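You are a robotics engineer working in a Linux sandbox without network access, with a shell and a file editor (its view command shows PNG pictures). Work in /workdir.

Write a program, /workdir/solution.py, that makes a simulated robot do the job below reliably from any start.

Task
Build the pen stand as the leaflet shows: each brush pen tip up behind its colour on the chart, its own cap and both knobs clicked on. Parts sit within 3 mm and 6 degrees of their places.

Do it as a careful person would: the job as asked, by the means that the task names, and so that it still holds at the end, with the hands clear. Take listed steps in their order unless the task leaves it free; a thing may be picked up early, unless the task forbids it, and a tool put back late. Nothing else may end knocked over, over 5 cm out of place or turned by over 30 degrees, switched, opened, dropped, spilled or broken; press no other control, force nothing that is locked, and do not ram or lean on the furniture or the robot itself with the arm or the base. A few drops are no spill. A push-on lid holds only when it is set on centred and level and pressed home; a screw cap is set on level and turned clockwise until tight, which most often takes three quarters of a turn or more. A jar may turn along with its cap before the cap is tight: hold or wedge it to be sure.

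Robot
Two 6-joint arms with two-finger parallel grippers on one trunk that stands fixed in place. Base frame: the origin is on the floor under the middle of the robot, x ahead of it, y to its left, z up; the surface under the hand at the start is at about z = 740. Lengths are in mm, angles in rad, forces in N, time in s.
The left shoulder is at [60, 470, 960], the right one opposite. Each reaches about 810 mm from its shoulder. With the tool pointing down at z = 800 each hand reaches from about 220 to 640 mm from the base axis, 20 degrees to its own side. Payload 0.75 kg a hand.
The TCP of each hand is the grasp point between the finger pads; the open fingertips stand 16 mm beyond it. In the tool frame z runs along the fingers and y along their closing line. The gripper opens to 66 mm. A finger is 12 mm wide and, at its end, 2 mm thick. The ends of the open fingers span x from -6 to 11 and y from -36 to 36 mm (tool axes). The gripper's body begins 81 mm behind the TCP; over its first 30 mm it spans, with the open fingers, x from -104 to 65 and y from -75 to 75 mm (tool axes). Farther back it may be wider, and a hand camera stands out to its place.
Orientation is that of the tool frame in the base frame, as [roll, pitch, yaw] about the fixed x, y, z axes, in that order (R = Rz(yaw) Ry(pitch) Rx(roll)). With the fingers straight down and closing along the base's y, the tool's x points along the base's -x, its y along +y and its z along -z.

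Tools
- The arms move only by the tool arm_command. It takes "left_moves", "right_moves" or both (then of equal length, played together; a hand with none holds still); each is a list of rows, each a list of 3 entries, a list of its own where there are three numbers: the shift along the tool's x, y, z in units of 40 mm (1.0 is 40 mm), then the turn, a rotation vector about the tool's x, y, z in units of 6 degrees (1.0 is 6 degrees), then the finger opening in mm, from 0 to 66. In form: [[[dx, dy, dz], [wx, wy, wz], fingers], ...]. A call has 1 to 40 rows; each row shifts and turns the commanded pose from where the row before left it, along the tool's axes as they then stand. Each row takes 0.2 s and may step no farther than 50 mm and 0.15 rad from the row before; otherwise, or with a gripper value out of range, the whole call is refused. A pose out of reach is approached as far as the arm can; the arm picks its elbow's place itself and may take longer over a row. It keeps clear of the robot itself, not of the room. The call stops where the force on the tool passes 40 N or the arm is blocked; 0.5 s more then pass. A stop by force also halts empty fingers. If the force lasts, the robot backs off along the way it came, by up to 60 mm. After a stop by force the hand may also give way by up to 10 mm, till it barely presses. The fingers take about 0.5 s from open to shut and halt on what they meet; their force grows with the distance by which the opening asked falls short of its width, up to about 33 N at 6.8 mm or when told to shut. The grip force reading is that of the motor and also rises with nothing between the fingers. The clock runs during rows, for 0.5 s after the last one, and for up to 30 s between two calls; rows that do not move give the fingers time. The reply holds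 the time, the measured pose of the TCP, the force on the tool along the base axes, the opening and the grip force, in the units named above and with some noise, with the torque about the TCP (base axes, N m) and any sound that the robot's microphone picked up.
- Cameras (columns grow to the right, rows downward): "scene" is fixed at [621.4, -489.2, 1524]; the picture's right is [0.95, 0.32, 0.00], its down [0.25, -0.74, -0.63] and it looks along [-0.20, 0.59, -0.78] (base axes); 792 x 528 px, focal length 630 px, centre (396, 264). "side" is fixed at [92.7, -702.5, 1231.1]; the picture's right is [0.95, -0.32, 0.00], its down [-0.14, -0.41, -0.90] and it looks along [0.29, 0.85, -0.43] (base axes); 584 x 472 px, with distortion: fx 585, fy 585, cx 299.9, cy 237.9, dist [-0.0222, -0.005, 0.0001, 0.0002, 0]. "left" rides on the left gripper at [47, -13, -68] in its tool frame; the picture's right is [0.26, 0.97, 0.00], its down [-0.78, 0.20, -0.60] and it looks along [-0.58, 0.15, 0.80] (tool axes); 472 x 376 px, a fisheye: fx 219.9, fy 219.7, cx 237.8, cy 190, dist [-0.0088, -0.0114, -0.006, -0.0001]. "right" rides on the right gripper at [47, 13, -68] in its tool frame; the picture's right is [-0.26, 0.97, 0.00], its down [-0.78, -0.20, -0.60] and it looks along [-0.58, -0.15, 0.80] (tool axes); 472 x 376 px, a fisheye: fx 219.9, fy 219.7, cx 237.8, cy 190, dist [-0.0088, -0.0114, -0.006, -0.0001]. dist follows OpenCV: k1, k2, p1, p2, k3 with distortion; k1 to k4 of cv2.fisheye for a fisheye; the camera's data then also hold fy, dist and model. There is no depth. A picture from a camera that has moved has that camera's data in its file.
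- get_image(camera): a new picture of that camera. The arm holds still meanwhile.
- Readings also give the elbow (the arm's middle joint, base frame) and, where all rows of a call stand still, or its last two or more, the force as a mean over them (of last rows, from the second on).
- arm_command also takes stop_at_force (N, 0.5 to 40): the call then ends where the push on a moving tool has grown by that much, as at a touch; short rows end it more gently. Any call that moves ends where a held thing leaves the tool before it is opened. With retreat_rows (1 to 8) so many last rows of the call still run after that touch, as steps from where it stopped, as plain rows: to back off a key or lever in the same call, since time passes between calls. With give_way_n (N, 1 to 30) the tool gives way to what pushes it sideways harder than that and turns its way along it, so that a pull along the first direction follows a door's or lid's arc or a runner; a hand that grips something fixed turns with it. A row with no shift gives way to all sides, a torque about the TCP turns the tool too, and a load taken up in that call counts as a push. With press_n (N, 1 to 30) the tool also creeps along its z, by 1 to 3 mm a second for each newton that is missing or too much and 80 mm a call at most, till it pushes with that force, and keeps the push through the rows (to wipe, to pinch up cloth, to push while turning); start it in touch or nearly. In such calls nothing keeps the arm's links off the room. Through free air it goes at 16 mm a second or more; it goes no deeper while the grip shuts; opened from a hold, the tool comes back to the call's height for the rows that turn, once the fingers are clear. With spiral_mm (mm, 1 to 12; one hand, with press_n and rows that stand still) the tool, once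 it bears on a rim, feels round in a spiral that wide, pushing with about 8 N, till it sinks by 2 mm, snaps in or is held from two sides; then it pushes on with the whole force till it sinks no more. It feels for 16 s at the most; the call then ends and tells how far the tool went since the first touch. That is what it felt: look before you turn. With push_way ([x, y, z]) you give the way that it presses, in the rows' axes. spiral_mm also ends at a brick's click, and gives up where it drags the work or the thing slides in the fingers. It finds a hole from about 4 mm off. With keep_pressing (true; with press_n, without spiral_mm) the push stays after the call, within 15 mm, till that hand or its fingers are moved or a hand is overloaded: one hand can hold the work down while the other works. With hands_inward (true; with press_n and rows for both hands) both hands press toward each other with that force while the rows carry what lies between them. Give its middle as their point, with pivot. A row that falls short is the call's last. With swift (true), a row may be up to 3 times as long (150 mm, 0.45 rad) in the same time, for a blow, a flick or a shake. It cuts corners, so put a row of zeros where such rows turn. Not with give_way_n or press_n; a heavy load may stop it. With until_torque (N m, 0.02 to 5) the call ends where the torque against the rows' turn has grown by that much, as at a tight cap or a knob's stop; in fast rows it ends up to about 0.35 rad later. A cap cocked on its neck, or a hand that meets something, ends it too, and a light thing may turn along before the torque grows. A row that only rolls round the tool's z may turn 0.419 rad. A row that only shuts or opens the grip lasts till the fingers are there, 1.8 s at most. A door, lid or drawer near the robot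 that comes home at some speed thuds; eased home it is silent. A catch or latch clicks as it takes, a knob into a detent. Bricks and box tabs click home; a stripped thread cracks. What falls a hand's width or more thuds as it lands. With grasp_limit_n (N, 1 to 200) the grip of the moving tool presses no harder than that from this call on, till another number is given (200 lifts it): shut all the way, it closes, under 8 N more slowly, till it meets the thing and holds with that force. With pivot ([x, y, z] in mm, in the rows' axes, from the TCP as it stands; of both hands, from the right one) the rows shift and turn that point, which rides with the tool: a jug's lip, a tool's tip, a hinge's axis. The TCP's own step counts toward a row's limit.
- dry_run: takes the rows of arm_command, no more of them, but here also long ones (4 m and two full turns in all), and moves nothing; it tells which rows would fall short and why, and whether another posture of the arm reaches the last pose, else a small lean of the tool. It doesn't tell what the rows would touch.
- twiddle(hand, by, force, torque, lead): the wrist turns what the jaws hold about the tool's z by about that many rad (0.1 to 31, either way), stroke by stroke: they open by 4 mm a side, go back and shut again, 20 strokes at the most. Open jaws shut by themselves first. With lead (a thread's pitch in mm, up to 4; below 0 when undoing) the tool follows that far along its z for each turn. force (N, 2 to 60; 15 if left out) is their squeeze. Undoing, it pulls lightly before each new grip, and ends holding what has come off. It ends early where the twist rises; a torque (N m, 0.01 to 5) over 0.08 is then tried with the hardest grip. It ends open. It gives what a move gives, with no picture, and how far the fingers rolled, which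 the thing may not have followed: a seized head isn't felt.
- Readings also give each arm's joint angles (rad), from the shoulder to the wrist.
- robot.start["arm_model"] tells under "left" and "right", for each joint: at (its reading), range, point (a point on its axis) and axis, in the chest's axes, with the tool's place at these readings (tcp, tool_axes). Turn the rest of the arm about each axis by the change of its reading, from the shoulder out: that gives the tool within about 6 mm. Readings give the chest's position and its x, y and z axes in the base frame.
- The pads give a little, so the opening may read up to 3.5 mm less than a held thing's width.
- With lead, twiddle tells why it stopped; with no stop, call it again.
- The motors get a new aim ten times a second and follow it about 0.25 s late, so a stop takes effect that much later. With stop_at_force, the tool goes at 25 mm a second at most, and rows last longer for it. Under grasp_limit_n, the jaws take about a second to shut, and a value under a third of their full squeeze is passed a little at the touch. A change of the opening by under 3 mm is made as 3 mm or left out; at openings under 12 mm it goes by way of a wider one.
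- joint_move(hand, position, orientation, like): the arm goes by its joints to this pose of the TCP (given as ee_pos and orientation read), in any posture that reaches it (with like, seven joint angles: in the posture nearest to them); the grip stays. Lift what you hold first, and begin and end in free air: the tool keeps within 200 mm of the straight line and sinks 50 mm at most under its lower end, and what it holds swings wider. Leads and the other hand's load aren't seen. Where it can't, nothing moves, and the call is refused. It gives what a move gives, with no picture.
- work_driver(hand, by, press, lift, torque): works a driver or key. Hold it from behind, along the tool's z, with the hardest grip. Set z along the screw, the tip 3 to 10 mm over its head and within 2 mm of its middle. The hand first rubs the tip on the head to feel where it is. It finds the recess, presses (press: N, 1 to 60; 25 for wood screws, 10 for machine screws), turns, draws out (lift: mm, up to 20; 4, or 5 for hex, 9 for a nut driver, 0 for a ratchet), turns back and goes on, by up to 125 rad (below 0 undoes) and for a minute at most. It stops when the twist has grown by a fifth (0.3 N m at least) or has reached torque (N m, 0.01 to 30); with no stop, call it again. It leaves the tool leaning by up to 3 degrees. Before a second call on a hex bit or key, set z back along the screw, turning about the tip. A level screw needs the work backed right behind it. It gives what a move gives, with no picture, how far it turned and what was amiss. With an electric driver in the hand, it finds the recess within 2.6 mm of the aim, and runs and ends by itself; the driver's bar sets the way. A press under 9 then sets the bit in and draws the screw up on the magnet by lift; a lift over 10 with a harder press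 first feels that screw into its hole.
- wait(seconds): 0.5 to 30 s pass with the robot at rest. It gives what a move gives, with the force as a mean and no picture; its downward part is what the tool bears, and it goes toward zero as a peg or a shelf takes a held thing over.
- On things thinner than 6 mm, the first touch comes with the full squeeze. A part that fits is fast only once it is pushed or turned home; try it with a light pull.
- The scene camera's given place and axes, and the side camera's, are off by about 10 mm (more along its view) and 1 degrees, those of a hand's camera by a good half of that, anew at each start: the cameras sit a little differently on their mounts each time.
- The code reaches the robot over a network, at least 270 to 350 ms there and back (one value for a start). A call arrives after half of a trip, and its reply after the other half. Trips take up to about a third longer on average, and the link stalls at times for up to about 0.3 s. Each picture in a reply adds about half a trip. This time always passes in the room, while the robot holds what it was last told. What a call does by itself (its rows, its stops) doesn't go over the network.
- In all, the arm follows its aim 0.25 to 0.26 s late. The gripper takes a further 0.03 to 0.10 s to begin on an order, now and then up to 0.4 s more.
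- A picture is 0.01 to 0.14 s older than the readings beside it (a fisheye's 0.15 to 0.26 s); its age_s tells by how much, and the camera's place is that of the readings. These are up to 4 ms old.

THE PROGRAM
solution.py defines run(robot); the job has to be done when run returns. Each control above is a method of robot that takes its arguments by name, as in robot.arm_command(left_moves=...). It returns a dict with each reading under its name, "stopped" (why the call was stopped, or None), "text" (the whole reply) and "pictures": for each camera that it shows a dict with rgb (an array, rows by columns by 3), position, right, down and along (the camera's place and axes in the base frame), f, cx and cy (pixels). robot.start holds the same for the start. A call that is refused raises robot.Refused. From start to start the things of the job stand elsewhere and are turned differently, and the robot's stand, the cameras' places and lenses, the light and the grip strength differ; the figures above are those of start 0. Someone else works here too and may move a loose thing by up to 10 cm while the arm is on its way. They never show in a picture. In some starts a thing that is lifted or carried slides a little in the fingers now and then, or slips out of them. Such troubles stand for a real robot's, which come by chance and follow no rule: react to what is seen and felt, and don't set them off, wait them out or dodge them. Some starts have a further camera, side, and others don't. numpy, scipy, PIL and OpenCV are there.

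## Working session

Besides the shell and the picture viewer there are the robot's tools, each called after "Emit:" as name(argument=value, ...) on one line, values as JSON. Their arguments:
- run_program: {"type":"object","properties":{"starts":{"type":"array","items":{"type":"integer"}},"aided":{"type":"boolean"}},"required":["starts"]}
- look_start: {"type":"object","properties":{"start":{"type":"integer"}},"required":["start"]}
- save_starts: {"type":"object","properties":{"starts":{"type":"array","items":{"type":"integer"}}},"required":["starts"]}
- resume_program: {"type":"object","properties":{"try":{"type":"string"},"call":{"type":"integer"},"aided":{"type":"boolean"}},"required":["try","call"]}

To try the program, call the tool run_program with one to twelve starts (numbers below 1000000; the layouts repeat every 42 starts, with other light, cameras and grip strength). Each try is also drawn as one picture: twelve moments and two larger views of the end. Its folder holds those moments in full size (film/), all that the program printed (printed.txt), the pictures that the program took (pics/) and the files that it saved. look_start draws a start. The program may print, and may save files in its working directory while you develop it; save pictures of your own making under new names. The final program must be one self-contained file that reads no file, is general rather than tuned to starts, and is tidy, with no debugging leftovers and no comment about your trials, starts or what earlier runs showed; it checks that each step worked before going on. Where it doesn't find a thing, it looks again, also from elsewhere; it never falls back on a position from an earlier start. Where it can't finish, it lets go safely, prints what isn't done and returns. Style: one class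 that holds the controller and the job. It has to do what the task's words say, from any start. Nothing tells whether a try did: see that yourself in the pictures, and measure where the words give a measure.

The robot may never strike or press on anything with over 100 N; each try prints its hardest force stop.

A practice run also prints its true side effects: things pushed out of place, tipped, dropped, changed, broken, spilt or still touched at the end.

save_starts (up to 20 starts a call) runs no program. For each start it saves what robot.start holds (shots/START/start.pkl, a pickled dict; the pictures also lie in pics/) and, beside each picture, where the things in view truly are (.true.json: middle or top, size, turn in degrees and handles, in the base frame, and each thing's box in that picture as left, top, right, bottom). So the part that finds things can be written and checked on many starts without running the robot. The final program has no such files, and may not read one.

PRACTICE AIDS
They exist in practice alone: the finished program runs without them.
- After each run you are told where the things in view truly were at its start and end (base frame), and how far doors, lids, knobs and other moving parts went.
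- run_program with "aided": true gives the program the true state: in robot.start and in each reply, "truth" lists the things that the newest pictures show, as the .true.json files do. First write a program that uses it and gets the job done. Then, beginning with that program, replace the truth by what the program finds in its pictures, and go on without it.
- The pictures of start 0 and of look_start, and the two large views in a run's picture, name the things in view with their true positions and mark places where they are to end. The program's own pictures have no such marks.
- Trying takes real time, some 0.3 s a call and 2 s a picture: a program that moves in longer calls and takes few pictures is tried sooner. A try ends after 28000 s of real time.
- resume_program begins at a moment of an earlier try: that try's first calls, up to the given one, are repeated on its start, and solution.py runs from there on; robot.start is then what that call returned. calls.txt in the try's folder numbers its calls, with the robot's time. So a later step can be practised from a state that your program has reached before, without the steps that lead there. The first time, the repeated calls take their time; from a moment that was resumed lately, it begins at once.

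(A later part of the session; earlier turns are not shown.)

```bash
cd /workdir && cat src/i_job*
```

```text
    # ------------------------------------------------------------ the job

    def fence(self, points):
        """The leaflet's easel and the ground beside the kit, which reaches to these points."""
        kit = self.kit = np.vstack([self.kit, points])
        x, y, _ = kit[0]
        right, left = kit[:, 1].min() - 35, kit[:, 1].max() + 35
        edge = kit[(kit[:, 0] > x + 140) & (kit[:, 1] < y - 150), 1].max(initial=y - 330) + 20
        easel = (oblong(x + 160, x + 400, edge, y + 280, 0),
                 oblong(x + 315, x + 400, edge, y + 280, 270))
        return solid(easel, block(x - 260, x + 400, left, 900, 0, 35),
                     block(x - 30, x + 400, left + 40, 900, 0, 115),
                     block(x - 260, x + 400, -900, right, 0, 40),
                     block(x + 40, x + 400, -900, right, 0, 60),
                     block(x + 10, x + 400, -900, np.clip(right, y - 438, y - 400), 0, 95),
                     pitch=20), shift(z=TABLE)

    def furnish(self):
        """Marks what stands round the kit, and the racks under its parts, as taken."""
        found = [part for part in self.parts if part.local is not None]
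        self.kit = self.foot.local[None, :3, 3]
        cloud = np.vstack([apply(part.local, part.shape.solid.cloud) for part in found])
        self.furniture = [self.fence(cloud), (STAND, np.eye(4))]
        self.furniture += [(part.shape.rack, part.local) for part in found if part.shape.rack
                           and part.local[2, 3] > TABLE + (13 if part in self.pens else 2.5)]
        knobs = [knob.local[:3, 3] for knob in self.knobs
                 if knob in found and knob.local[2, 3] > TABLE + 10]
        if len(knobs) == 2:
            dx, dy, _ = (knobs[0] - knobs[1]) * np.sign(knobs[0][1] - knobs[1][1])
            self.furniture.append((KNOB_RACK,
                                   shift(*np.mean(knobs, 0)) @ turn("z", -np.arctan2(dx, dy))))
        caps = np.array([cap.local[:2, 3] for cap in self.caps
                         if cap in found and cap.local[2, 2] > 0.9 and cap.local[2, 3] > TABLE + 5])
        if len(caps) > 1:
            caps = caps[np.argsort(caps[:, 1])]
            way, span = unit(caps[-1] - caps[0]), round(norm(caps[-1] - caps[0]) / 40)
            for k in range(span - 6, 7):
                peg = caps[0] + 40 * k * way
                self.furniture.append((PEG if norm(caps - peg, axis=1).min() < 12 else BARE_PEG,
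                                       shift(*peg, TABLE) @ turn("z", -np.arctan2(*way))))

    def look_around(self, x, y, span=45):
        """Close pictures of a place on the table, from the nearer free hand."""
        hand = min(HANDS, key=lambda hand: (bool(self.arms[hand].holds), y * SIDE[hand]))
        self.arms[hand].opening = OPEN
        self.rest(OTHER[hand])
        return [self.prepare(self.overview(hand, x + dx, y + dy, 215))
                for dx, dy in ((-30, -span), (40, 0), (-30, span))]

    def locate(self, part):
        """Finds a part: where it was last, then all over the table, then lying askew."""
        near, places = part.last, [part.last]
        views = self.look_around(*near)
        if self.find(part, views, near, 700) > SURE:
            return
        views += [self.prepare(view) for view in self.survey()]
        for _, pose in candidates(part.shape, views, near, 700, self.racked)[:8]:
            if len(places) < 3 and min(norm(pose[:2, 3] - places, axis=1)) > 70:
                places.append(pose[:2, 3])
                views += self.look_around(*places[-1])
        quality, belief = self.find(part, views, near, 700), self.belief()
        if quality < SURE and self.find(part, views, near, 700, 7) < quality + 0.08:
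            self.believe(belief)
            if not quality:
                raise Trouble(f"the {part.name} is not to be seen")

    def locate_foot(self):
        """Finds the foot again after it was moved, by guesses ever farther from where it was."""
        last, error, fits = self.foot.local, spread((12, 12, 0.3), (0.1, 0.1, 6)), []
        offsets = sorted(product(range(-120, 121, 24), repeat=2), key=norm)
        for view in self.look_around(*last[:2, 3]):
            self.adopt(view.reading)
            before = self.belief()
            for x, y in offsets:
                self.assume(self.foot, None, last @ shift(x, y), error)
                share = self.match(view, self.foot, 0.7) or 0
                if share >= 0.7:
                    fits.append((share + (self.match(view, self.foot, 0.7) or 0), self.belief()))
                self.believe(before)
                if fits and fits[-1][0] > 1.92:
                    break
            if max((fit[0] for fit in fits), default=0) > 1.7:
                break
        if fits:
            self.believe(max(fits, key=lambda fit: fit[0])[1])
        self.adopt(self.reading)
        if not fits:
            raise Trouble("the foot is not to be seen")

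    def explore(self):
        """Finds the foot and all the parts of the kit."""
        views, qualities = self.calibrate(), {}

        def search(part):
            roam = 700 if part in self.pens + self.caps else 1500
            qualities[part] = self.find(part, views, part.last, roam)

        for group in ([self.deck], [self.chart], self.pens, self.caps, self.pillars, self.knobs):
            for part in group:
                part.last = self.foot.local[:2, 3]
                qualities[part] = self.find(part, views, part.last)
            places = [self.middle(part)[:2] for part in group if qualities[part]]
            if len(places) > 2:
                near = np.median(places, 0)
                views += self.look_around(*near, 100)
                for part in group:
                    part.last = near
                    search(part)
        # One part may have been taken for another: of the doubtful ones, the best find goes first.
        doubtful = [part for part, quality in qualities.items() if quality < SURE + 0.15]
        if len(doubtful) > 1:
            for part in doubtful:
                part.local = None
            before = self.belief()
            for part in doubtful:
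                search(part)
                self.believe(before)
            for part in sorted(doubtful, key=qualities.get, reverse=True):
                search(part)
        self.note('found', *[f'{p.name} {q:.2f}' for p, q in qualities.items() if q < 1.1])
        self.furnish()
        for part, quality in qualities.items():
            if quality < SURE:
                with suppress(Trouble):  # it is searched for again when its turn comes
                    self.locate(part)
                self.furnish()
        gaps = distance(GRID.reshape(-1, 3) + (0, 0, 3), gather(self.furniture))
        self.racked = gaps.reshape(self.racked.shape) < 10

    def recover(self, trouble):
        """Gets the hands clear after a step went wrong, and forgets where lost things were."""
        lost = [trouble.part] if isinstance(trouble, Lost) else []
        for hand, arm in self.arms.items():
            if arm.holds and not self.gripping(hand):
                lost.append(arm.holds)
                self.set_fingers(hand, min(max(arm.width, arm.grip.width) + 10, OPEN))
                self.assume(arm.holds, None, self.pose(arm.holds), np.zeros(6))
                arm.holds = None
        for part in set(lost) - {self.foot}:
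            self.forget(part)
        for hand, arm in self.arms.items():
            tool = self.pose(arm.tool)
            if (clearance(self.moving_solid(hand), tool, self.surroundings(hand)) < 15
                    or isinstance(trouble, Blocked) and trouble.hand == hand):
                self.rise(hand, arm.holds.shape.entry + 20 if arm.holds else 40)
        if self.foot in lost:
            self.locate_foot()

    def go_to_see(self, hand, point, nodes, doubt, reaches, **options):
        """Takes a free hand to where a picture leaves the least doubt. Gives if there is a way."""
        self.arms[hand].opening = OPEN
        q = self.vantage(hand, point, nodes, doubt, reaches, **options)
        if q is None or self.route(hand, q) is None:
            return False
        self.travel(hand, q)
        return True

    def sight(self, hand, cap, face):
        """How large the face at an end of a cap shows to a camera."""
        eye = self.pose(self.arms[hand].camera)[:3, 3]
        free = ~hidden(eye, apply(face, ring(6, 0)), gather(self.solids([cap], hand)))
        eye = apply(inv(face), eye)
        return free.mean() ** 3 * max(-unit(eye)[2], 0) ** 2 * 150 / norm(eye)

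    def orient(self, cap):
        """Finds out which end of a cap is the open one, by the shade in its hollow."""
        free = [hand for hand in HANDS if not self.arms[hand].holds]
        for sign, end in ((1, np.eye(4)), (-1, CAP_REVERSED)):
            face = self.pose(cap) @ end
            for hand in sorted(free, key=lambda hand: face[:3, 2] @ (shoulder(hand) - face[:3, 3])):
                if abs(cap.odds) >= 1:
                    break
                if OTHER[hand] in free:
                    self.rest(OTHER[hand])
                if self.go_to_see(hand, face[:3, 3], [],
                                  lambda: 1 - 12 * self.sight(hand, cap, face),
                                  (115, 140, 170, 210), rolls=(-60, 0, 60), limit=0):
                    view = self.take_view(hand)
                    share = self.match(view, cap, 0.7) or 0
                    self.note('end', view, cap, end, self.sight(hand, cap, face))
                    if share >= 0.7:
                        seen = self.relation(self.arms[hand].camera, cap)[0] @ end
                        weight = 20 * min(self.sight(hand, cap, face), 0.5)
                        cap.odds += sign * weight * (hollowness(view, seen) - 0.15)
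        self.note('odds', cap.odds)
        if cap.odds < 0:
            carry = adjoint(inv(CAP_REVERSED))
            self.cov[cap.at] = carry @ self.cov[cap.at]
            self.cov[:, cap.at] = self.cov[:, cap.at] @ carry.T
            cap.local, cap.odds = cap.local @ CAP_REVERSED, -cap.odds

    def seated(self, part, place, hand, foot_in_doubt=True):
        """Checks by sight whether a part sits at its place or hangs above it."""
        error = spread((0.8, 0.8, 1), (1.2, 1.2, 0 if part.shape.round else 0.2))
        if part is self.chart:
            error = spread((1.2, 0.6, 0.4), (1.5, 0.2, 0.2))
        views, weights, fits = [], [], []
        for eye in (hand, hand, OTHER[hand]):
            self.assume(part, self.foot, place, error)
            if views:
                self.rest(OTHER[eye])
                if not self.go_to_see(eye, self.middle(part), [self.foot, part],
                                      lambda: 3 * self.doubt(part), (150, 200, 270)):
                    continue
            views.append(self.take_view(eye))
            if not self.sight_landmarks(views[-1], but=part) and foot_in_doubt and len(views) > 1:
                self.locate_foot()
                return self.seated(part, place, hand, False)
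            edges = self.outline(views[-1], part, self.relation(self.arms[eye].camera, part)[0])
            weights.append(len(edges.points) if edges else 1)
            before, fits = self.belief(), []
            for hang in (np.eye(4), *part.shape.hangs):
                self.assume(part, self.foot, place @ hang, error)
                shares = [self.rematch(view, part) or 0 for view in views]
                fits.append(Record(mean=np.average(shares, weights=weights), best=max(shares),
                                   belief=self.belief()))
                self.believe(before)
            fits[0].mean += 0.3 if self.clicked and part.shape.snap else 0.07
            self.note('seated', views[-1], part, fits)
            clear = fits[0].best > 0.7 and all(fits[0].mean > fit.mean + 0.15 for fit in fits[1:])
            if clear and (len(views) > 1 or part is not self.chart):  # first seen edge-on
                break
        likeliest = max(fits, key=lambda fit: fit.mean)
        self.believe(likeliest.belief)
        if likeliest.best < 0.6:
            raise Lost(part)
        return likeliest is fits[0]

    def settle(self, part, seat, hand):
        """Gives whether a part is home, after a nudge if it has not clicked or the chart hangs."""
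        done = self.seated(part, seat, hand)
        if part.shape.snap and not self.clicked:
            return self.seated(part, seat, self.nudge(part))
        for _ in range(3):
            if part is self.chart and not done:
                done = self.seated(part, seat, self.nudge(part))
        return done

    def perched(self, part):
        """Whether a part is a cap that lies loose on its rack, ready to roll off."""
        return (part in self.caps and part.parent is None and part.local is not None
                and abs(part.local[2, 2]) < 0.8 and self.middle(part)[2] > TABLE + 13)

    def install(self, part, place, to_the_end=True):
        """Takes a part to its place on the foot, over stopovers and mishaps, or off its perch."""
        self.shunned, self.stalls = [], 0
        for _ in range(14):
            if part.local is None:
                self.locate(part)
            if not (to_the_end or self.perched(part) or self.holder(part)):
                return
            if part in self.caps and part.odds < 1:
                self.orient(part)
            goal = self.station(part.shape, self.pose(self.foot) @ place, part.shape.entry,
                                spins=CHART_ENTRIES if part is self.chart else None)
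            hold = self.plan(part, goal, to_the_end)
            if not hold and not part.parent and to_the_end:
                if not self.missed(part):  # something else may have been taken for it
                    part.misses.append(part.local)
                    self.forget(part)
                    continue
                self.furniture[0] = self.fence(apply(part.local, part.shape.solid.cloud))
                hold = self.plan(part, goal)
            if not hold:
                raise Trouble(f"no grip takes the {part.name} to its place")
            self.note('plan', part, hold, hold.station is goal)
            try:
                if not self.holder(part):
                    self.take(part, hold)
                    continue
                self.put(part, hold)
                seat = place if part is self.chart else place @ hold.spin
                if hold.station is not goal:
                    continue
                if self.settle(part, seat, hold.hand):
                    return
            except (Trouble, self.robot.Refused) as trouble:
                self.note('TROUBLE', trouble)
                self.recover(trouble)
            self.shunned.append(hold)
        raise Trouble(f"the {part.name} does not get to its place")

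    def put_aside(self, part):
        """Frees the hand that holds a part: puts that on the table, or where it came from."""
        scene, hand = self.obstacles(part), self.holder(part)
        tool = frame(self.pose(self.arms[hand].tool)[:3, :3])
        lowest = apply(tool, self.moving_solid(hand).cloud)[:, 2].min()
        as_it_is = shift(z=1 - lowest) @ tool @ part.local
        for station in (*self.free_places(part.shape, part.shape.stopovers, scene),
                        self.station(part.shape, part.source),
                        *self.free_places(part.shape, [as_it_is], scene)):
            if self.holder(part):
                _, holds = self.best_leg([station], self.as_held(hand), scene)
                try:
                    if holds:
                        self.put(part, holds[0], fussy=False)
                except (Trouble, self.robot.Refused) as trouble:
                    self.recover(trouble)
        if self.holder(part):  # as a last resort, it is set down on whatever is below
            tool, body = self.pose(self.arms[hand].tool), self.moving_solid(hand)
            drop = next(drop for drop in range(0, 900, 3)
                        if clearance(body, shift(z=-drop) @ tool, scene) < 2)
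            with suppress(Trouble):
                self.glide(hand, shift(z=-drop) @ tool, learn=False)
            self.release(hand, 12)

    def steps(self):
        """The steps of the leaflet, each a list of parts with their places on the foot."""
        ends = sorted(PILLAR_X, key=lambda x: -x * self.foot.local[1, 0])
        pillars, knobs = (
            sorted(pair, key=lambda part: 0 if part.local is None else -part.local[1, 3])
            for pair in (self.pillars, self.knobs))
        return [[(pillar, shift(x, ROW_Y, -PEG_LENGTH)) for pillar, x in zip(pillars, ends)],
                [(self.deck, shift(0, ROW_Y, DECK_Z))],
                [(knob, shift(x, ROW_Y, DECK_Z + DECK_THICKNESS)) for knob, x in zip(knobs, ends)],
                [(self.chart, shift(0, SLOT_Y, -HOLE_DEPTH))],
                [(pen, shift(x, ROW_Y, -HOLE_DEPTH)) for pen, x in zip(self.pens, PEN_X)],
                [(cap, shift(x, ROW_Y, CAP_Z)) for cap, x in zip(self.caps, PEN_X)]]

    def carry_out(self, step):
        """Installs the parts of a step. One that gives trouble is tried again after the others.

        Perched caps are first moved to the table, those nearest to its edge before the rest.
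        """
        perched = sorted((job for job in step if self.perched(job[0])),
                         key=lambda job: self.middle(job[0])[0])
        for k, (part, place) in enumerate(perched + 2 * step):
            try:
                if k < len(perched):
                    self.install(part, place, to_the_end=False)
                elif part not in self.done:
                    self.install(part, place)
                    self.done.append(part)
            except (Trouble, self.robot.Refused) as trouble:
                print(f"Trouble: {trouble}.")
                if self.holder(part):
                    self.put_aside(part)
        return all(part in self.done for part, _ in step)

    def build(self):
        try:
            self.explore()
            for step in self.steps():
                if not self.carry_out(step):
                    break
        except (Trouble, self.robot.Refused) as trouble:
            print(f"Trouble: {trouble}.")
        for hand in HANDS:
            try:
                self.rest(hand)
            except (Trouble, self.robot.Refused) as trouble:
                print(f"The {hand} hand stays where it is: {trouble}.")
        missing = [part.name for part in self.parts if part not in self.done]
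        print("Not in place: " + ", ".join(missing) if missing else "The pen stand is built.")
```

```bash
cd /workdir && cat src/h_work*; cat dev/exp.py
```

```text
    # ------------------------------------------------------------ taking and putting

    def refit(self, view, node, errors, enough):
        """Fits a node that may have moved since it was seen: by little, or else by more."""
        before, last, fits = self.belief(), self.pose(node), []
        for k, error in enumerate(errors):
            self.loosen(node, error)
            share, unlikely = self.match(view, node, enough + 0.1 * k), 0.1 * k
            if share is None:
                return None
            if share < enough + unlikely:
                fits.append((share - 1, min(share, enough - 0.01), before))
            elif norm((self.pose(node) - last)[:3, 3]) < 22:
                fits.append((share - unlikely, share, self.belief()))
            self.believe(before)
            if fits and fits[-1][1] > 0.85:
                break
        _, share, belief = max(fits, key=lambda fit: fit[0], default=(0, 0, before))
        self.believe(belief)
        return share

    def sight_landmarks(self, view, but=None):
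        """Fits the foot, and the deck that sways on it. Gives if they are where they should be."""
        shares = [self.refit(view, self.foot, (np.zeros(6), spread((3, 3, 0), (0, 0, 1))), 0.65)]
        if self.deck.parent is self.foot and self.deck is not but:
            usual = shift(0, ROW_Y, DECK_Z) @ turn("z", np.pi * (self.deck.local[0, 0] < 0))
            self.fade(self.deck, usual, 0.85, SWAY)
            shares.append(self.refit(view, self.deck, (np.zeros(6), 3.5 * SWAY), 0.65))
        self.note('marks', shares)
        return shares[0] is None or max(share or 0 for share in shares) > 0.45

    def holder(self, part):
        return next((hand for hand, arm in self.arms.items() if arm.holds is part), None)

    def travel_to(self, hand, tool):
        q = inverse(hand, tool, REACH + 8)
        if q is None:
            raise Trouble(f"the {hand} arm does not reach there")
        self.rest(OTHER[hand])
        self.travel(hand, q)

    def examine(self, part, hand, least):
        """Fits a part that is about to be taken, either way round. Gives the share of its edges."""
        errors = [resting_error(part.shape, self.pose(part), *sizes)
                  for sizes in ((1, 0.7, 0.2), (7, 3, 0.2), (7, 3, 6))]
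        view, before, fits = self.take_view(hand), self.belief(), []
        for local in ways_round(part.shape, part.local):
            self.believe(before)
            part.local = local
            fits.append((self.refit(view, part, errors, least), self.belief()))
        if (fits[-1][0] or 0) > max(fits[0][0] or 0, least) + 0.06:
            raise Trouble(f"the {part.name} lies the other way round")
        self.believe(fits[0][1])
        return fits[0][0]

    def take(self, part, hold):
        """Looks at a part from close by, grips it and lifts it."""
        hand, arm, width = hold.hand, self.arms[hold.hand], hold.grip.width

        def tool(way):
            return self.backed_off(self.pose(part) @ hold.on_part, way)

        arm.opening = min(width + 30, OPEN)
        self.travel_to(hand, tool(55))
        least = 0.45 if part is self.chart else 0.55  # the chart shows edge-on
        shares = [self.examine(part, hand, least)]
        arm.opening = width + hold.gape
        if shares[0] is None or shares[0] >= least:
            self.glide(hand, tool(22), 12)
            shares.append(self.match(self.take_view(hand), part, least))
        shares = [share for share in shares if share is not None]
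        self.note('look', part, shares)
        if max(shares, default=0) < least + 0.15 or min(shares) < least:
            part.misses.append(self.pose(part))
            raise Lost(part)
        for way, tolerance in ((22, spread((5, 3, 6), 3)), (0, spread((1.8, 1.5, 1.5), 2))):
            off = self.steer(hand, arm.tool, tool(way), tolerance)
            self.note('off', way, np.r_[off[:3], np.degrees(off[3:])])
            if (abs(off) > np.maximum(2.2 * tolerance, spread((0, 0.4 * hold.gape, 0), 0))).any():
                self.stalls += 1
                raise Trouble(f"the {hand} hand does not get to the {part.name}")
        self.grasp(part, hold)
        low = self.pose(arm.tool)
        self.rise(hand, hold.station.entry + 8)
        if (self.pose(arm.tool) - low)[2, 3] < 7:
            self.glide(hand, low, learn=False)
            self.release(hand, hold.gape)
            raise Trouble(f"the {part.name} is stuck")
        self.track(hand, landmarks=False)

    def grasp(self, part, hold):
        """Shuts the fingers on a part, which they draw into their middle."""
        arm = self.arms[hold.hand]
        self.set_fingers(hold.hand, 0)
        part.source = self.pose(part)
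        wanted = self.pose(part) @ hold.spin @ hold.grip.pose
        off = between(wanted, self.pose(arm.tool)) * (1, 0, 1, 0, 1, 0)
        self.assume(part, arm.tool, inv(hold.grip.pose @ motion(off)), np.zeros(6))
        arm.holds, arm.grip = part, hold.grip
        self.check_grip(hold.hand)
        self.allow_slip(hold.hand, 0.7, 1.0, sideways=0.3)

    def gripping(self, hand):
        arm = self.arms[hand]
        return max(arm.grip.width - 3.8, 1.2) < arm.width < arm.grip.width + 3

    def check_grip(self, hand):
        if not self.gripping(hand):
            raise Lost(self.arms[hand].holds)

    def allow_slip(self, hand, mm, degrees, sideways=0.05, forced=False):
        """Admits that a held part may have slid or pivoted between the finger pads."""
        part = self.arms[hand].holds
        carry = adjoint(inv(part.local) @ shift(2.5, 0, 8))
        if not forced:  # a stubby part has no lever to pivot by
            degrees *= min(np.ptp(part.shape.solid.cloud, axis=0).max() / 70, 1) ** 2
        error = spread((mm, sideways, mm), (2 * sideways, degrees, 2 * sideways))
        carry[5] *= not part.shape.round
        self.cov[part.at, part.at] += carry @ np.diag(error ** 2) @ carry.T

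    def track(self, hand, eye=None, landmarks=True):
        """Measures anew how a part sits in a hand. Gives if the foot is where it should be."""
        part = self.arms[hand].holds
        self.check_grip(hand)
        view = self.take_view(eye or hand)
        sighted = not landmarks or self.sight_landmarks(view)
        before, fits = self.belief(), []
        for mm, degrees, unlikely in ((0.15, 0.25, 0), (2, 0.5, 0.05), (2, 4, 0.12), (7, 12, 0.2)):
            self.allow_slip(hand, mm, degrees)
            # The chart shows edge-on to its own hand's camera, and is easily mistaken there.
            enough = 0.85 if part is self.chart and eye is None else 0.6 + unlikely
            share = self.match(view, part, enough) or 0
            if share >= enough:
                fits.append((share - unlikely, self.belief()))
            self.believe(before)
            if share > 0.88:
                break
        if fits:
            self.believe(max(fits, key=lambda fit: fit[0])[1])
        elif eye is None:
            self.allow_slip(hand, 1, 2)
        self.note('track', view, part, self.landmarks(), [round(float(f[0]), 2) for f in fits])
        return sighted

    def doubt(self, part):
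        """How unsure it is, in mm, where the end of a held part is over the foot."""
        _, rows = self.relation(self.foot, part)
        lever = 0 if part.shape.round else 100
        weights = np.square([1, 1, 0.5, 25, 25 + lever / 3, lever])
        return np.sqrt(np.diag(rows @ self.cov @ rows.T) @ weights)

    def landmarks(self):
        return [node for node in (self.foot, self.deck) if self.foot in (node, node.parent)]

    def watch(self, part, hold):
        """Has the other hand's camera measure a held part over its place."""
        other = OTHER[hold.hand]
        point = apply(hold.station.pose, (0, 0, hold.station.entry + 15))
        if self.go_to_see(other, point, [part, *self.landmarks()], lambda: 3 * self.doubt(part),
                          (150, 200, 270, 350),
                          keep_off=[(self.moving_solid(hold.hand), hold.tool)]):
            self.track(hold.hand, other)

    def seat_of(self, hold, height=0.0):
        """The pose of a held part at a height over its station, leaning as the deck does."""
        seat = shift(z=height) @ hold.station.on_foot
        if self.deck.parent is self.foot and abs(seat[1, 3] - ROW_Y) < 1:
            x = seat[0, 3]
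            above = apply(self.deck.local, (x * self.deck.local[0, 0], 0, 8))
            sway = np.clip(above - (x, ROW_Y, 0), -1, 1)
            lean = motion((0, 0, 0, -sway[1] / 50, sway[0] / 50, 0))
            seat = shift(x, ROW_Y) @ lean @ shift(-x, -ROW_Y) @ seat
        return self.pose(self.foot) @ seat @ hold.spin

    def height(self, part, hold):
        """How far the held part still has to go down, where it is gripped."""
        return (self.pose(self.arms[hold.hand].tool) - self.seat_of(hold) @ inv(part.local))[2, 3]

    def sink(self, part, hold, rims, floor=-6.0):
        """Lowers a held part till it bears on something, by short steps where it may touch."""
        height = self.height(part, hold)
        while height > floor + 1:
            ahead = max([rim for rim in rims if rim < height + 3], default=0)
            goal = max(min(height - 4, ahead + 3), floor)
            self.glide(hold.hand, self.seat_of(hold, goal) @ inv(part.local), 6, learn=False)
            self.note('down', part, self.seat_of(hold))
            last, height = height, self.height(part, hold)
            if last - height < 0.35 * min(last - goal, 4):
                break
        return height

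    def put(self, part, hold, fussy=True):
        """Sets a held part into a station and lets go of it."""
        hand, entry = hold.hand, hold.station.entry
        self.loosen(self.foot, spread((0.4, 0.4, 0), (0, 0, 0.1)))
        self.travel_to(hand, self.seat_of(hold, entry + 25) @ inv(part.local))
        if not self.track(hand) and entry:
            raise Lost(self.foot)
        if entry and part in self.caps and part.odds < 1:
            self.orient(part)
        if fussy and abs(between(hold.grip.pose, inv(part.local)) / spread(4, 6)).max() > 1:
            raise Trouble(f"the {part.name} slid in the fingers")
        self.glide(hand, self.seat_of(hold, entry + 10) @ inv(part.local))
        self.track(hand)
        if entry:
            self.insert(part, hold)
            self.release(hand, hold.gape)
        else:
            self.sink(part, hold, ())
            self.release(hand, hold.gape)
            rest = self.seat_of(hold)
            rest[:2, 3] = part.local[:2, 3]
            self.assume(part, None, rest, resting_error(part.shape, rest, 2, 3))

    def displace(self, part, way):
        """Takes a held part to be farther this way, in the base frame, than the pictures say."""
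        part.local = inv(self.pose(part.parent)) @ shift(*way) @ self.pose(part)

    def insert(self, part, hold):
        """Leads a held part into or onto its seat: a pen through the deck, then into the foot."""
        hand, self.clicked = hold.hand, False
        if part in self.pens:
            self.enter(part, hold, hold.station.entry, HOLE_DEPTH + 7, HOLE_DEPTH + 16)
            self.track(hand)
            self.enter(part, hold, HOLE_DEPTH, -6, part.shape.home)
        else:
            floor = 0 if part is self.chart else -6
            self.enter(part, hold, hold.station.entry, floor, part.shape.home)
        if part is self.chart:  # it is drawn along the slot to the end, and must stay in
            level = min(self.height(part, hold) - 1, 0)
            hold.spin = hold.spin @ shift(-np.sign(hold.spin[2, 0]) * 6.5)
            self.glide(hand, self.seat_of(hold, level) @ inv(part.local), 3, learn=False)
            self.note('down', part, self.seat_of(hold))
            if self.height(part, hold) > 2:
                self.enter(part, hold, hold.station.entry, 0, part.shape.home)
        for force in (12, 18, 24) if part.shape.snap else ():
            if not self.clicked:
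                self.push(hand, force)
                self.note('down', part, self.seat_of(hold))
        if self.height(part, hold) > part.shape.home + 3:
            raise Trouble(f"the {part.name} came up again")

    def enter(self, part, hold, rim, floor, home):
        """Lowers a held part from above a rim toward a floor, till it is below a height, home.

        Where it bears on something, it is pressed lightly, lined up anew, or feels round.
        Later tries go beside the seat, first the way that the cameras see worst.
        """
        hand, shape, top = hold.hand, part.shape, rim
        tolerance = spread((0.8, 0.8, 2), (0.9, 0.9, 3 if shape.round else 0.35))

        def inside():
            return shape.round and self.height(part, hold) < min(shape.rims) - 2.5

        def off_seat():
            return (self.seat_of(hold) - self.pose(part))[:3, 3] * (1, 1, 0)

        for attempt, aside in enumerate([(0, 0)] * 3 + [(0, 1), (0, -1), (1, 0), (-1, 0), (0, 0)]):
            if attempt:
                self.allow_slip(hand, 0.7, 2)
                self.glide(hand, shift(z=6) @ self.pose(self.arms[hand].tool), learn=False)
                self.track(hand)
                if self.too_low(hold.station, inv(part.local)):
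                    raise Trouble(f"the {part.name} slid in the fingers")
            if self.doubt(part) > (0.7 if attempt else 1.3):
                self.watch(part, hold)
            if inside():
                aside, rim = off_seat(), 1
            else:
                rows = self.relation(self.foot, part)[1][:2]
                ways = self.pose(part)[:3, :2] @ np.linalg.eigh(rows @ self.cov @ rows.T)[1]
                aside = ways @ aside * (2.2 if shape.round else 1.5)
            self.displace(part, aside)
            self.steer(hand, part, self.seat_of(hold, rim + 4), tolerance)
            self.note('above', part, self.seat_of(hold, rim + 4))
            height, enough = self.sink(part, hold, shape.rims, floor), max(home, 0.3 + attempt / 5)
            if height > enough:
                # A part that is long below the fingers would pivot in them as it feels round.
                if attempt >= shape.pecks and top < DECK_Z and not inside():
                    self.feel_in(hand)
                    self.note('felt', part, self.seat_of(hold))
                    if shape is PILLAR and attempt < 6:
                        enough = -np.inf  # it may be wedged, and would jump when let go
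                else:
                    self.push(hand, 5)
                    self.note('pushed', part, self.seat_of(hold))
                sank, height = height - self.height(part, hold), self.height(part, hold)
                if sank > 2 and shape is not PILLAR:
                    self.displace(part, off_seat() * shape.round * (norm(off_seat()) < 4))
                    height = self.sink(part, hold, shape.rims, floor)
            if height < enough:
                return
            self.displace(part, -aside)
            rim = min(level for level in (*shape.rims, top) if level > min(height - 5, top - 1))
        raise Trouble(f"the {part.name} does not go in")

    def feel_in(self, hand):
        """Searches round a rim under light pressure till the held part sinks in."""
        arm = self.arms[hand]
        down = -self.pose(arm.tool)[2, :3]
        if not self.order(hand, [arm.aim] * 2, press_n=4, spiral_mm=3, push_way=down.tolist()):
            self.anchor(hand)
        self.loosen(self.foot, spread((0.6, 0.6, 0), (0, 0, 0.2)))
        self.allow_slip(hand, 0.7, 2, forced=True)
        self.track(hand)

    def release(self, hand, gape):
        """Eases the grip so that the part settles, opens the fingers and backs off."""
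        arm = self.arms[hand]
        part, pose = arm.holds, self.pose(arm.holds)
        if part not in self.pillars:  # these have to stay pressed home till they are free
            self.set_fingers(hand, 0, 2)
        self.set_fingers(hand, arm.grip.width + gape)
        arm.holds = None
        self.assume(part, None, pose, resting_error(part.shape, pose, 2, 3, 3))
        self.loosen(self.foot, spread((1, 1, 0), (0, 0, 0.3)))
        self.glide(hand, self.backed_off(self.pose(arm.tool), 55), learn=False)

    def nudge(self, part):
        """Gets a part home with shut fingertips. Gives the hand that did so.

        A knob or a cap is pressed on its top, harder each time, till it clicks.
        The chart is pushed along its slot by its raised end, which then drops in.
        """
        pose, nudges = self.pose(part), part.shape.nudges
        downhill = -np.sign(pose[2, 0])
        if part is self.chart:
            nudges = [nudge for nudge in nudges if nudge.pose[0, 3] * downhill < 0]
        _, holds = self.best_leg([self.station(part.shape, pose)], product(HANDS, nudges),
                                 self.obstacles(part))
        if not holds:
            raise Trouble(f"no finger reaches the {part.name}")
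        hand, arm = holds[0].hand, self.arms[holds[0].hand]

        def tool(height, along=0.0):
            return shift(z=height) @ self.pose(part) @ shift(along) @ holds[0].on_part

        arm.opening = 0.0
        self.travel_to(hand, tool(25))
        view = self.take_view(hand)
        self.sight_landmarks(view)
        self.match(view, part)
        if part is self.chart:
            for height in (15, 0):
                self.steer(hand, arm.tool, tool(height), spread(1.8, 3))
            for along in (7, 14):
                self.glide(hand, tool(0, downhill * along), 4)
                self.note('push', along, between(tool(0), self.pose(arm.tool))[:3])
        else:
            self.steer(hand, arm.tool, tool(5), spread(1.3, 3))
            self.glide(hand, tool(-2), 4, learn=False)
            for force in (14, 20, 26):
                if not self.clicked:
                    self.push(hand, force)
                    self.note('push', force, self.clicked, between(tool(0), self.pose(arm.tool))[:3])
        self.rise(hand, 30)
        self.loosen(self.foot, spread((1, 1, 0), (0, 0, 0.3)))
        return hand

import sys; sys.path[:0]=['/workdir/dev']
from tap import *
import os
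def err(ps,node,goal):
    T=ps.pose(node); e=between(goal,T); return np.r_[T[:3,3]-goal[:3,3],np.degrees(goal[:3,:3]@e[3:])]
def f(x):
    if isinstance(x,np.ndarray): return '['+' '.join(f'{v:.1f}' for v in x.ravel())+']'
    if isinstance(x,float): return f'{x:.2f}'
    return str(x)
class Dev(PenStand):
    base=0; todo=[]; ends=[]
    def n(s): return s.robot.n+s.base
    def log(s,*a): open('notes.txt','a').write(f'[{s.n()}] '+' '.join(map(f,a))+'\n')
    def note(s,tag,*a):
        if tag=='track':
            view,part,marks,fits=a; s.picture(view,[*marks,part]); h=s.holder(part); e=between(inv(s.arms[h].grip.pose),part.local)
            return s.log(' track',view.hand[0],*[f'{n.name[0]}{r or 0:.2f}' for n,r in s.shown if n is not part],fits,np.r_[e[:3],np.degrees(e[3:])],'doubt',s.doubt(part),'w',s.arms[h].width,s.truth(part))
        if tag=='marks': s.marks=a[0]; return
        if tag=='look':
            s.picture(s.last,a[:1]); return s.log(' look',s.last.hand[0],a[0].name,*[float(x) for x in a[1]],s.truth(a[0]))
        if tag in('above','down','felt','in','pushed'):
            h=s.holder(a[0]); return s.log(' ',tag,err(s,*a),'F',s.force(h))
        if tag=='plan':
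            part,hold,fin=a; g=hold.grip.pose
            return s.log('plan',part.name,'put' if s.holder(part) else 'take','GOAL' if fin else '',hold.hand,'grip',np.degrees(np.arccos(-g[2,2])),g[:3,3],'lean',np.degrees(np.arccos(-hold.tool[2,2])),'q',np.degrees(hold.q).round(),'gape',hold.gape,'cost',hold.cost)
        if tag=='seated':
            view,part,fits=a; b=s.belief(); s.believe(fits[0].belief); s.picture(view,[s.foot,part]); t=s.truth(part); s.believe(b)
            return s.log(' seated',view.hand[0],part.name,*[float(x.mean) for x in fits],s.clicked,t)
        if tag=='end':
            view,cap,end,sight=a; s.ends.append((s.n(),cap.name,view.lens,s.relation(s.arms[view.hand].camera,cap)[0],end,sight,s.shown[-1][1],s.pose(cap),s.robot.log[-1][2].get('truth')))
            return s.log(' end',view.hand[0],cap.name,sight,s.shown[-1][1])
        s.log(tag,*a)
        if tag=='TROUBLE': print(s.n(),str(a[0])[:70])
    def order(s,hand,*a,**k):
        r=super().order(hand,*a,**k)
        t=[l[:90] for l in s.reading['text'].splitlines() if not l.startswith(('left','right','chest','time','stops so'))]
        if t: s.log('   TEXT',t)
        return r
    def truth(s,part):
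        T=s.robot.log[-1][2].get('truth') or []; c=apply(s.pose(part),(part.shape.solid.cloud.max(0)+part.shape.solid.cloud.min(0))/2)
        key=part.name.replace(' pen',' brush pen').replace(' cap',' brush pen cap')
        T=[t for t in T if t['name'].endswith(key)]
        if not T: return ''
        t=min(T,key=lambda t:norm(c-t['centre'])); return f"true {[int(v) for v in t['centre']]} t{t.get('tilt')} est {f(c)}"
    def take_view(s,hand):
        s.shown=[]; s.last=super().take_view(hand); s.seen.append((s.n(),hand,s.flat(),{h:(a.width,a.holds and s.nodes.index(a.holds)) for h,a in s.arms.items()})); return s.last
    def flat(s):
        c,n,a=s.belief(); return c.astype('f4'),[(p if p is None or isinstance(p,str) else s.nodes.index(p),l) for p,l in n],a
    def unflat(s,b): s.believe((b[0].astype(float),[(s.nodes[p] if isinstance(p,int) else p,l) for p,l in b[1]],b[2]))
    def match(s,view,node,*a,**k):
        r=super().match(view,node,*a,**k); s.shown.append((node,r)); return r
    def picture(s,view,nodes):
        im=draw(s,view,nodes); cv2.putText(im,f'{s.n()} {view.hand} '+' '.join(f'{n.name} {x or 0:.2f}' for n,x in s.shown),(5,25),0,.8,(0,255,255),2)
        cv2.imwrite(f'look_{s.n():04d}.jpg',im[...,::-1],[1,80])
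    def force(s,h): return np.array(s.reading.get(h+'_mean force') or s.reading[h+'_ft_force'])
    def install(s,part,place,to_the_end=True):
        if not s.holder(part): s.snaps[s.n()]=s.snapshot(part)
        super().install(part,place,to_the_end); s.log('=== done' if to_the_end else '== parked',part.name,round(s.reading['time']))
    def snapshot(s,part):
        ix=lambda n:n if n is None or isinstance(n,str) else s.nodes.index(n)
        return dict(part=s.nodes.index(part),cov=s.cov.copy(),nodes=[(ix(n.parent),n.local) for n in s.nodes],furniture=s.furniture,
            arms={h:{k:np.copy(v) if isinstance(v,np.ndarray) else v for k,v in vars(a).items() if k in('q','width','opening','offsets','aim','more_play')} for h,a in s.arms.items()},
            lenses=s.lenses,racked=s.racked,kit=s.kit,more=[{k:v for k,v in vars(n).items() if k in('last','misses','source','odds')} for n in s.nodes],steps=[(ix(p),T) for p,T in s.todo])
    def restore(s,S):
        s.cov=S['cov']; s.furniture=S['furniture']; s.lenses=S['lenses']; s.racked=S.get('racked',None)
        if s.racked is None: s.racked=distance(GRID.reshape(-1, 3) + (0, 0, 3), gather(s.furniture)).reshape(GRID.shape[:2])<10
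        for n,(p,l) in zip(s.nodes,S['nodes']): n.parent=s.nodes[p] if isinstance(p,int) else p; n.local=l
        for n,m in zip(s.nodes,S.get('more',())): vars(n).update(m)
        s.kit=S.get('kit')
        if s.kit is None:
            s.furniture=sorted(s.furniture,key=lambda x:len(x[0].planes)!=6); s.kit=np.vstack([s.foot.local[None,:3,3]]+[apply(s.pose(p),p.shape.solid.cloud) for p in s.parts if p.local is not None])
        for n in s.nodes: n.misses=[m for m in n.misses if m.shape==(4,4)]
        for h,a in s.arms.items(): vars(a).update(S['arms'][h])
        s.todo=[(s.nodes[i],T) for i,T in S['steps']]
        return [p for p,_ in s.todo].index(s.nodes[S['part']])
    def carry_out(s,step): super().carry_out(step); return all(p in s.done for p,_ in step if p in(s.deck,*s.pillars))
    def find(s,part,views,*a):
        q=super().find(part,views,*a)
        if s.todo: s.log(' find',part.name,len(views),float(q),*([s.truth(part),'up',part.local[2,2]] if q else []))
        return q
    def steps(s):
        S=super().steps(); s.todo=sum(S,[]); return S
def main(robot,upto=99,resume=None,hook=None):
    tap=Tap(robot); t0=time.time()
    if resume:
        S=pickle.load(open(f'/workdir/runs/{resume[0]}/snaps.pkl','rb'))[resume[1]]; tap.start={**robot.start,'pictures':S['lenses']}
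    ps=Dev(tap); ps.snaps={}; ps.seen=[]; ps.shown=[]
    try:
        if resume: ps.base=resume[1]; k=ps.restore(S)
        elif upto==99: ps.build(); k=99
        else: ps.explore(); ps.steps(); k=0
        if hook: hook(ps)
        for st in ps.todo[k:upto]: ps.carry_out([st])
    except Exception: traceback.print_exc(file=sys.stdout,limit=-3)
    print('calls',tap.n,'real',round(time.time()-t0),'robot',round(tap.spent),'cpu',round(time.process_time()),'MB',resource.getrusage(0).ru_maxrss//1024)
    pickle.dump(ps.snaps,open('snaps.pkl','wb')); tap.dump(base=ps.base,seen=ps.seen,belief=ps.flat(),ends=ps.ends)
```

```bash
cd /workdir && cat src/g_plan*; cat dev/roll.py
```

```text
    # ------------------------------------------------------------ planning

    def station(self, shape, pose, entry=0.0, tilts=(0,), spins=None):
        """A place for a part, with the turns from there that serve as well."""
        angles = range(0, 360, 15 if shape.round else 180 if shape is DECK else 360)
        spins = spins or [turn("z", radians(angle)) for angle in angles]
        return Record(pose=pose, on_foot=inv(self.pose(self.foot)) @ pose, entry=entry, holds={},
                      shape=shape, turns=list(product(spins, tilts)))

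    @staticmethod
    def too_low(station, grip_pose):
        """Whether the fingers on a pillar would reach the foot before its shoulder does."""
        return (station.shape is PILLAR and station.entry and station.pose[2, 2] > 0.9
                and apply(grip_pose, gripper(18, False).cloud)[:, 2].min() < PEG_LENGTH + 0.5)

    def holds(self, station, hand, grip):
        """The ways for a hand to have a grip on a part at a station, the handiest first."""
        if (hand, grip) not in station.holds:
            found = station.holds[hand, grip] = []
            for spin, tilt in () if self.too_low(station, grip.pose) else station.turns:
                tool = station.pose @ spin @ grip.pose
                if tilt:
                    pivot = frame(station.pose[:3, :3], apply(tool, (0, 0, 10)))
                    tool = pivot @ turn("x", radians(tilt)) @ inv(pivot) @ tool
                handy = (tool[2, 2] < 0.1 + grip.slack / 10 and abs(tool[2, 1]) < 0.8
                         and spin[2, 0] * grip.pose[0, 3] <= 0)
                q = inverse(hand, tool, REACH + grip.slack) if handy else None
                if q is not None:
                    # The straighter the elbow, the less steady the aim.
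                    cost = (0.11 / np.sin((q[2] - ELBOW_BEND) / 2) ** 2
                            + np.exp((0.4 - q[4]) / 0.15) + np.exp((q[4] - 2.1) / 0.1)
                            + np.exp((q[1] - 1.21) / 0.008) + 0.1 * (q[3] ** 2 + q[5] ** 2)
                            + (1 + tool[2, 2]) + tilt ** 2 / 40 + (spin[2, 0] / 0.08) ** 2)
                    cost += sum(5 * np.exp(-norm(between(failed.tool, tool) / spread(40, 25)) ** 2)
                                for failed in self.shunned if failed.hand == hand)
                    found.append(Record(hand=hand, grip=grip, station=station, spin=spin,
                                        tool=tool, q=q, cost=cost, gape=None,
                                        on_part=inv(station.pose) @ tool))
            found.sort(key=lambda hold: hold.cost)
        return station.holds[hand, grip]

    @staticmethod
    def backed_off(tool, way):
        """The tool's pose on its way from a hold: back along its fingers and upward."""
        return shift(*way * unit((0, 0, 0.6) - tool[:3, 2])) @ tool

    def check_room(self, hold, scene):
        """Chooses how wide the fingers open for a hold, and adds what tightness costs."""
        grip, entry = hold.grip, hold.station.entry
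        tools = [hold.tool, self.backed_off(hold.tool, 15), self.backed_off(hold.tool, 55),
                 shift(z=entry / 2 + 8) @ hold.tool, shift(z=entry + 25) @ hold.tool]
        hold.gape, cost = 0, np.inf
        postures = [inverse(hold.hand, tool, REACH + 4 + grip.slack) for tool in tools]
        if all(q is not None and abs(q - hold.q).max() < 1.2 for q in postures):
            body = gather([(gripper(grip.width + 8, fingers=False), np.eye(4))])
            room = min(clearance(body, tool, scene) for tool in tools)
            # Where a hand has been held up before, narrower fingers may get through.
            for gape in (16, 10, 6)[self.stalls % 3:] if room > 4 - grip.slack else ():
                fingers = gather([(gripper(grip.width + gape, False), np.eye(4))])
                gap = min(clearance(fingers, tool, scene) for tool in tools)
                price = 6 / gape + np.exp((8 - room) / 4) + 1.5 * np.exp(-gap / 1.2)
                if gap > -1 - grip.slack and price < cost:
                    hold.gape, cost = gape, price
        hold.cost += cost

    def best_hold(self, station, hand, grip, scene, limit):
        best = None
        for hold in self.holds(station, hand, grip):
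            if hold.gape is None and hold.cost < limit:
                self.check_room(hold, scene)
            if hold.cost < limit:
                best, limit = hold, hold.cost
        return best

    def best_leg(self, stations, options, scene):
        """The hand and grip that best serve at all these stations: their cost, and the holds."""
        bounds = [(grip.cost + sum(min((hold.cost for hold in self.holds(station, hand, grip)),
                                       default=np.inf) for station in stations), hand, grip)
                  for hand, grip in options]
        best, limit = [], 40.0
        for bound, hand, grip in sorted(bounds, key=lambda entry: entry[0]):
            holds, cost = [], grip.cost
            for station in stations if bound < limit else ():
                hold = self.best_hold(station, hand, grip, scene, limit - cost)
                if not hold:
                    break
                holds, cost = holds + [hold], cost + hold.cost
            if len(holds) == len(stations):
                best, limit = holds, cost
        return (limit if best else np.inf), best

    def as_held(self, hand):
        arm = self.arms[hand]
        return [(hand, Record(pose=inv(arm.holds.local), width=arm.grip.width, cost=0, slack=3))]

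    def stopovers(self, part, scene):
        """Places between the arms where a part can wait for another grip, with what that costs."""
        places = self.free_places(part.shape, part.shape.stopovers, scene)
        if part in self.pillars:
            holes = [self.pose(self.foot) @ shift(x, ROW_Y, -PEG_LENGTH) for x in PEN_X[1::2]]
            return ([(self.station(PILLAR, hole, PEG_LENGTH), 4) for hole in holes]
                    + [(station, 12) for station in places])
        return [(station, 4) for station in places]

    def free_places(self, shape, rests, scene):
        """Stations on the bare table before the foot, for each of these ways to rest there."""
        x, y = self.foot.local[:2, 3]
        spots = np.array(list(product(x + np.arange(-220, -50, 12), y + np.arange(-270, 100, 12),
                                      [TABLE + 4])))
        stations = []
        for rest in rests:
            body = apply(rest, shape.solid.cloud)[::9] * (1, 1, 0)
            room = np.min([np.minimum(distance(spots + at, scene), 30) for at in body], 0)
            room[spots[:, 0] + body[:, 0].min() < x - 235] = 0
            worth = room - 0.1 * np.hypot(spots[:, 0] - 200, 1.5 * spots[:, 1])
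            for _ in range(2 if len(rests) > 1 else 3):
                if (room > 12).any():
                    spot = spots[np.argmax(np.where(room > 12, worth, -np.inf))]
                    stations.append(self.station(shape, shift(*spot[:2], TABLE) @ rest))
                    room[norm(spots - spot, axis=1) < 60] = 0
        return stations

    def obstacles(self, part):
        tools = [arm.tool for arm in self.arms.values()]
        return gather(self.solids(but=[part, *tools]) + self.furniture)

    def plan(self, part, goal, direct=True):
        """The next hold on a part's way to a goal: to take it or, if it is held, to put it."""
        scene, anyhow = self.obstacles(part), list(product(HANDS, part.shape.grips))
        start, choices = [], [anyhow]
        if self.holder(part):
            choices = [self.as_held(self.holder(part))]
        else:
            tilts = (0, -4, 4, -8, 8, -13, 13, -18, 18) if part is self.chart else (0,)
            tilts = tilts[:3] if part.parent else tilts  # more would wedge it in the foot
            lift = max(12, part.shape.entry * (part.parent is self.foot))
            start = [self.station(part.shape, self.pose(part), lift, tilts)]
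            choices.append([(hand, Record(**{**vars(grip), "slack": 2})) for hand, grip in anyhow])
        for options in choices:
            least, best = self.best_leg(start + [goal], options if direct else (), scene)
            for stop, toll in self.stopovers(part, scene) if least > 14 else ():
                if toll + 4 > least:
                    break
                cost, holds = self.best_leg(start + [stop], options, scene)
                if cost + toll < least:
                    cost += toll + min(self.best_leg([stop, goal], anyhow, scene)[0], 50)
                    if cost < least:
                        least, best = cost, holds
            if best:
                return best[0]
        return None

import sys,glob,re; sys.path[:0]=['/workdir/dev']
from exp import *
for d in sorted(glob.glob(f'/workdir/runs/{sys.argv[1]}_*')):
    run=d.split('/')[-1]; D=load(run); N=open(d+'/notes.txt').read().splitlines(); print('==',run); last={}; ev=[]
    for l in N:
        m=re.match(r'\[(\d+)\] (plan .*? lean \S+|off 0.*|taken|TROU.*)',l)
        if m: ev.append((int(m.group(1)),re.sub(r' cap| grip|\.\d\d?','',m.group(2))+(l[l.index(' gape'):] if 'plan' in l else '')))
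    for i,(n,k,r) in enumerate(D['log'],1):
        for t in r.get('truth') or []:
            if t['name'].endswith('pen cap'):
                c=np.array(t['centre']); nm=t['name'][0]
                if nm in last and (c!=last[nm]).any() and norm(c-last[nm])<60 and c[2]<772: 
                    h='left' if 'left_moves' in k else 'right'; ev.append((i-.5,f"<{nm}{(c-last[nm]).astype(int).tolist()} {'shut' if 'grasp_limit_n' in k else ''}F{np.round(r.get(h+'_ft_force',[0])).astype(int).tolist()}>".replace(' ','')))
                last[nm]=c
    print(' '.join(f"{int(i+.5)}:{s}" for i,s in sorted(ev)))
```

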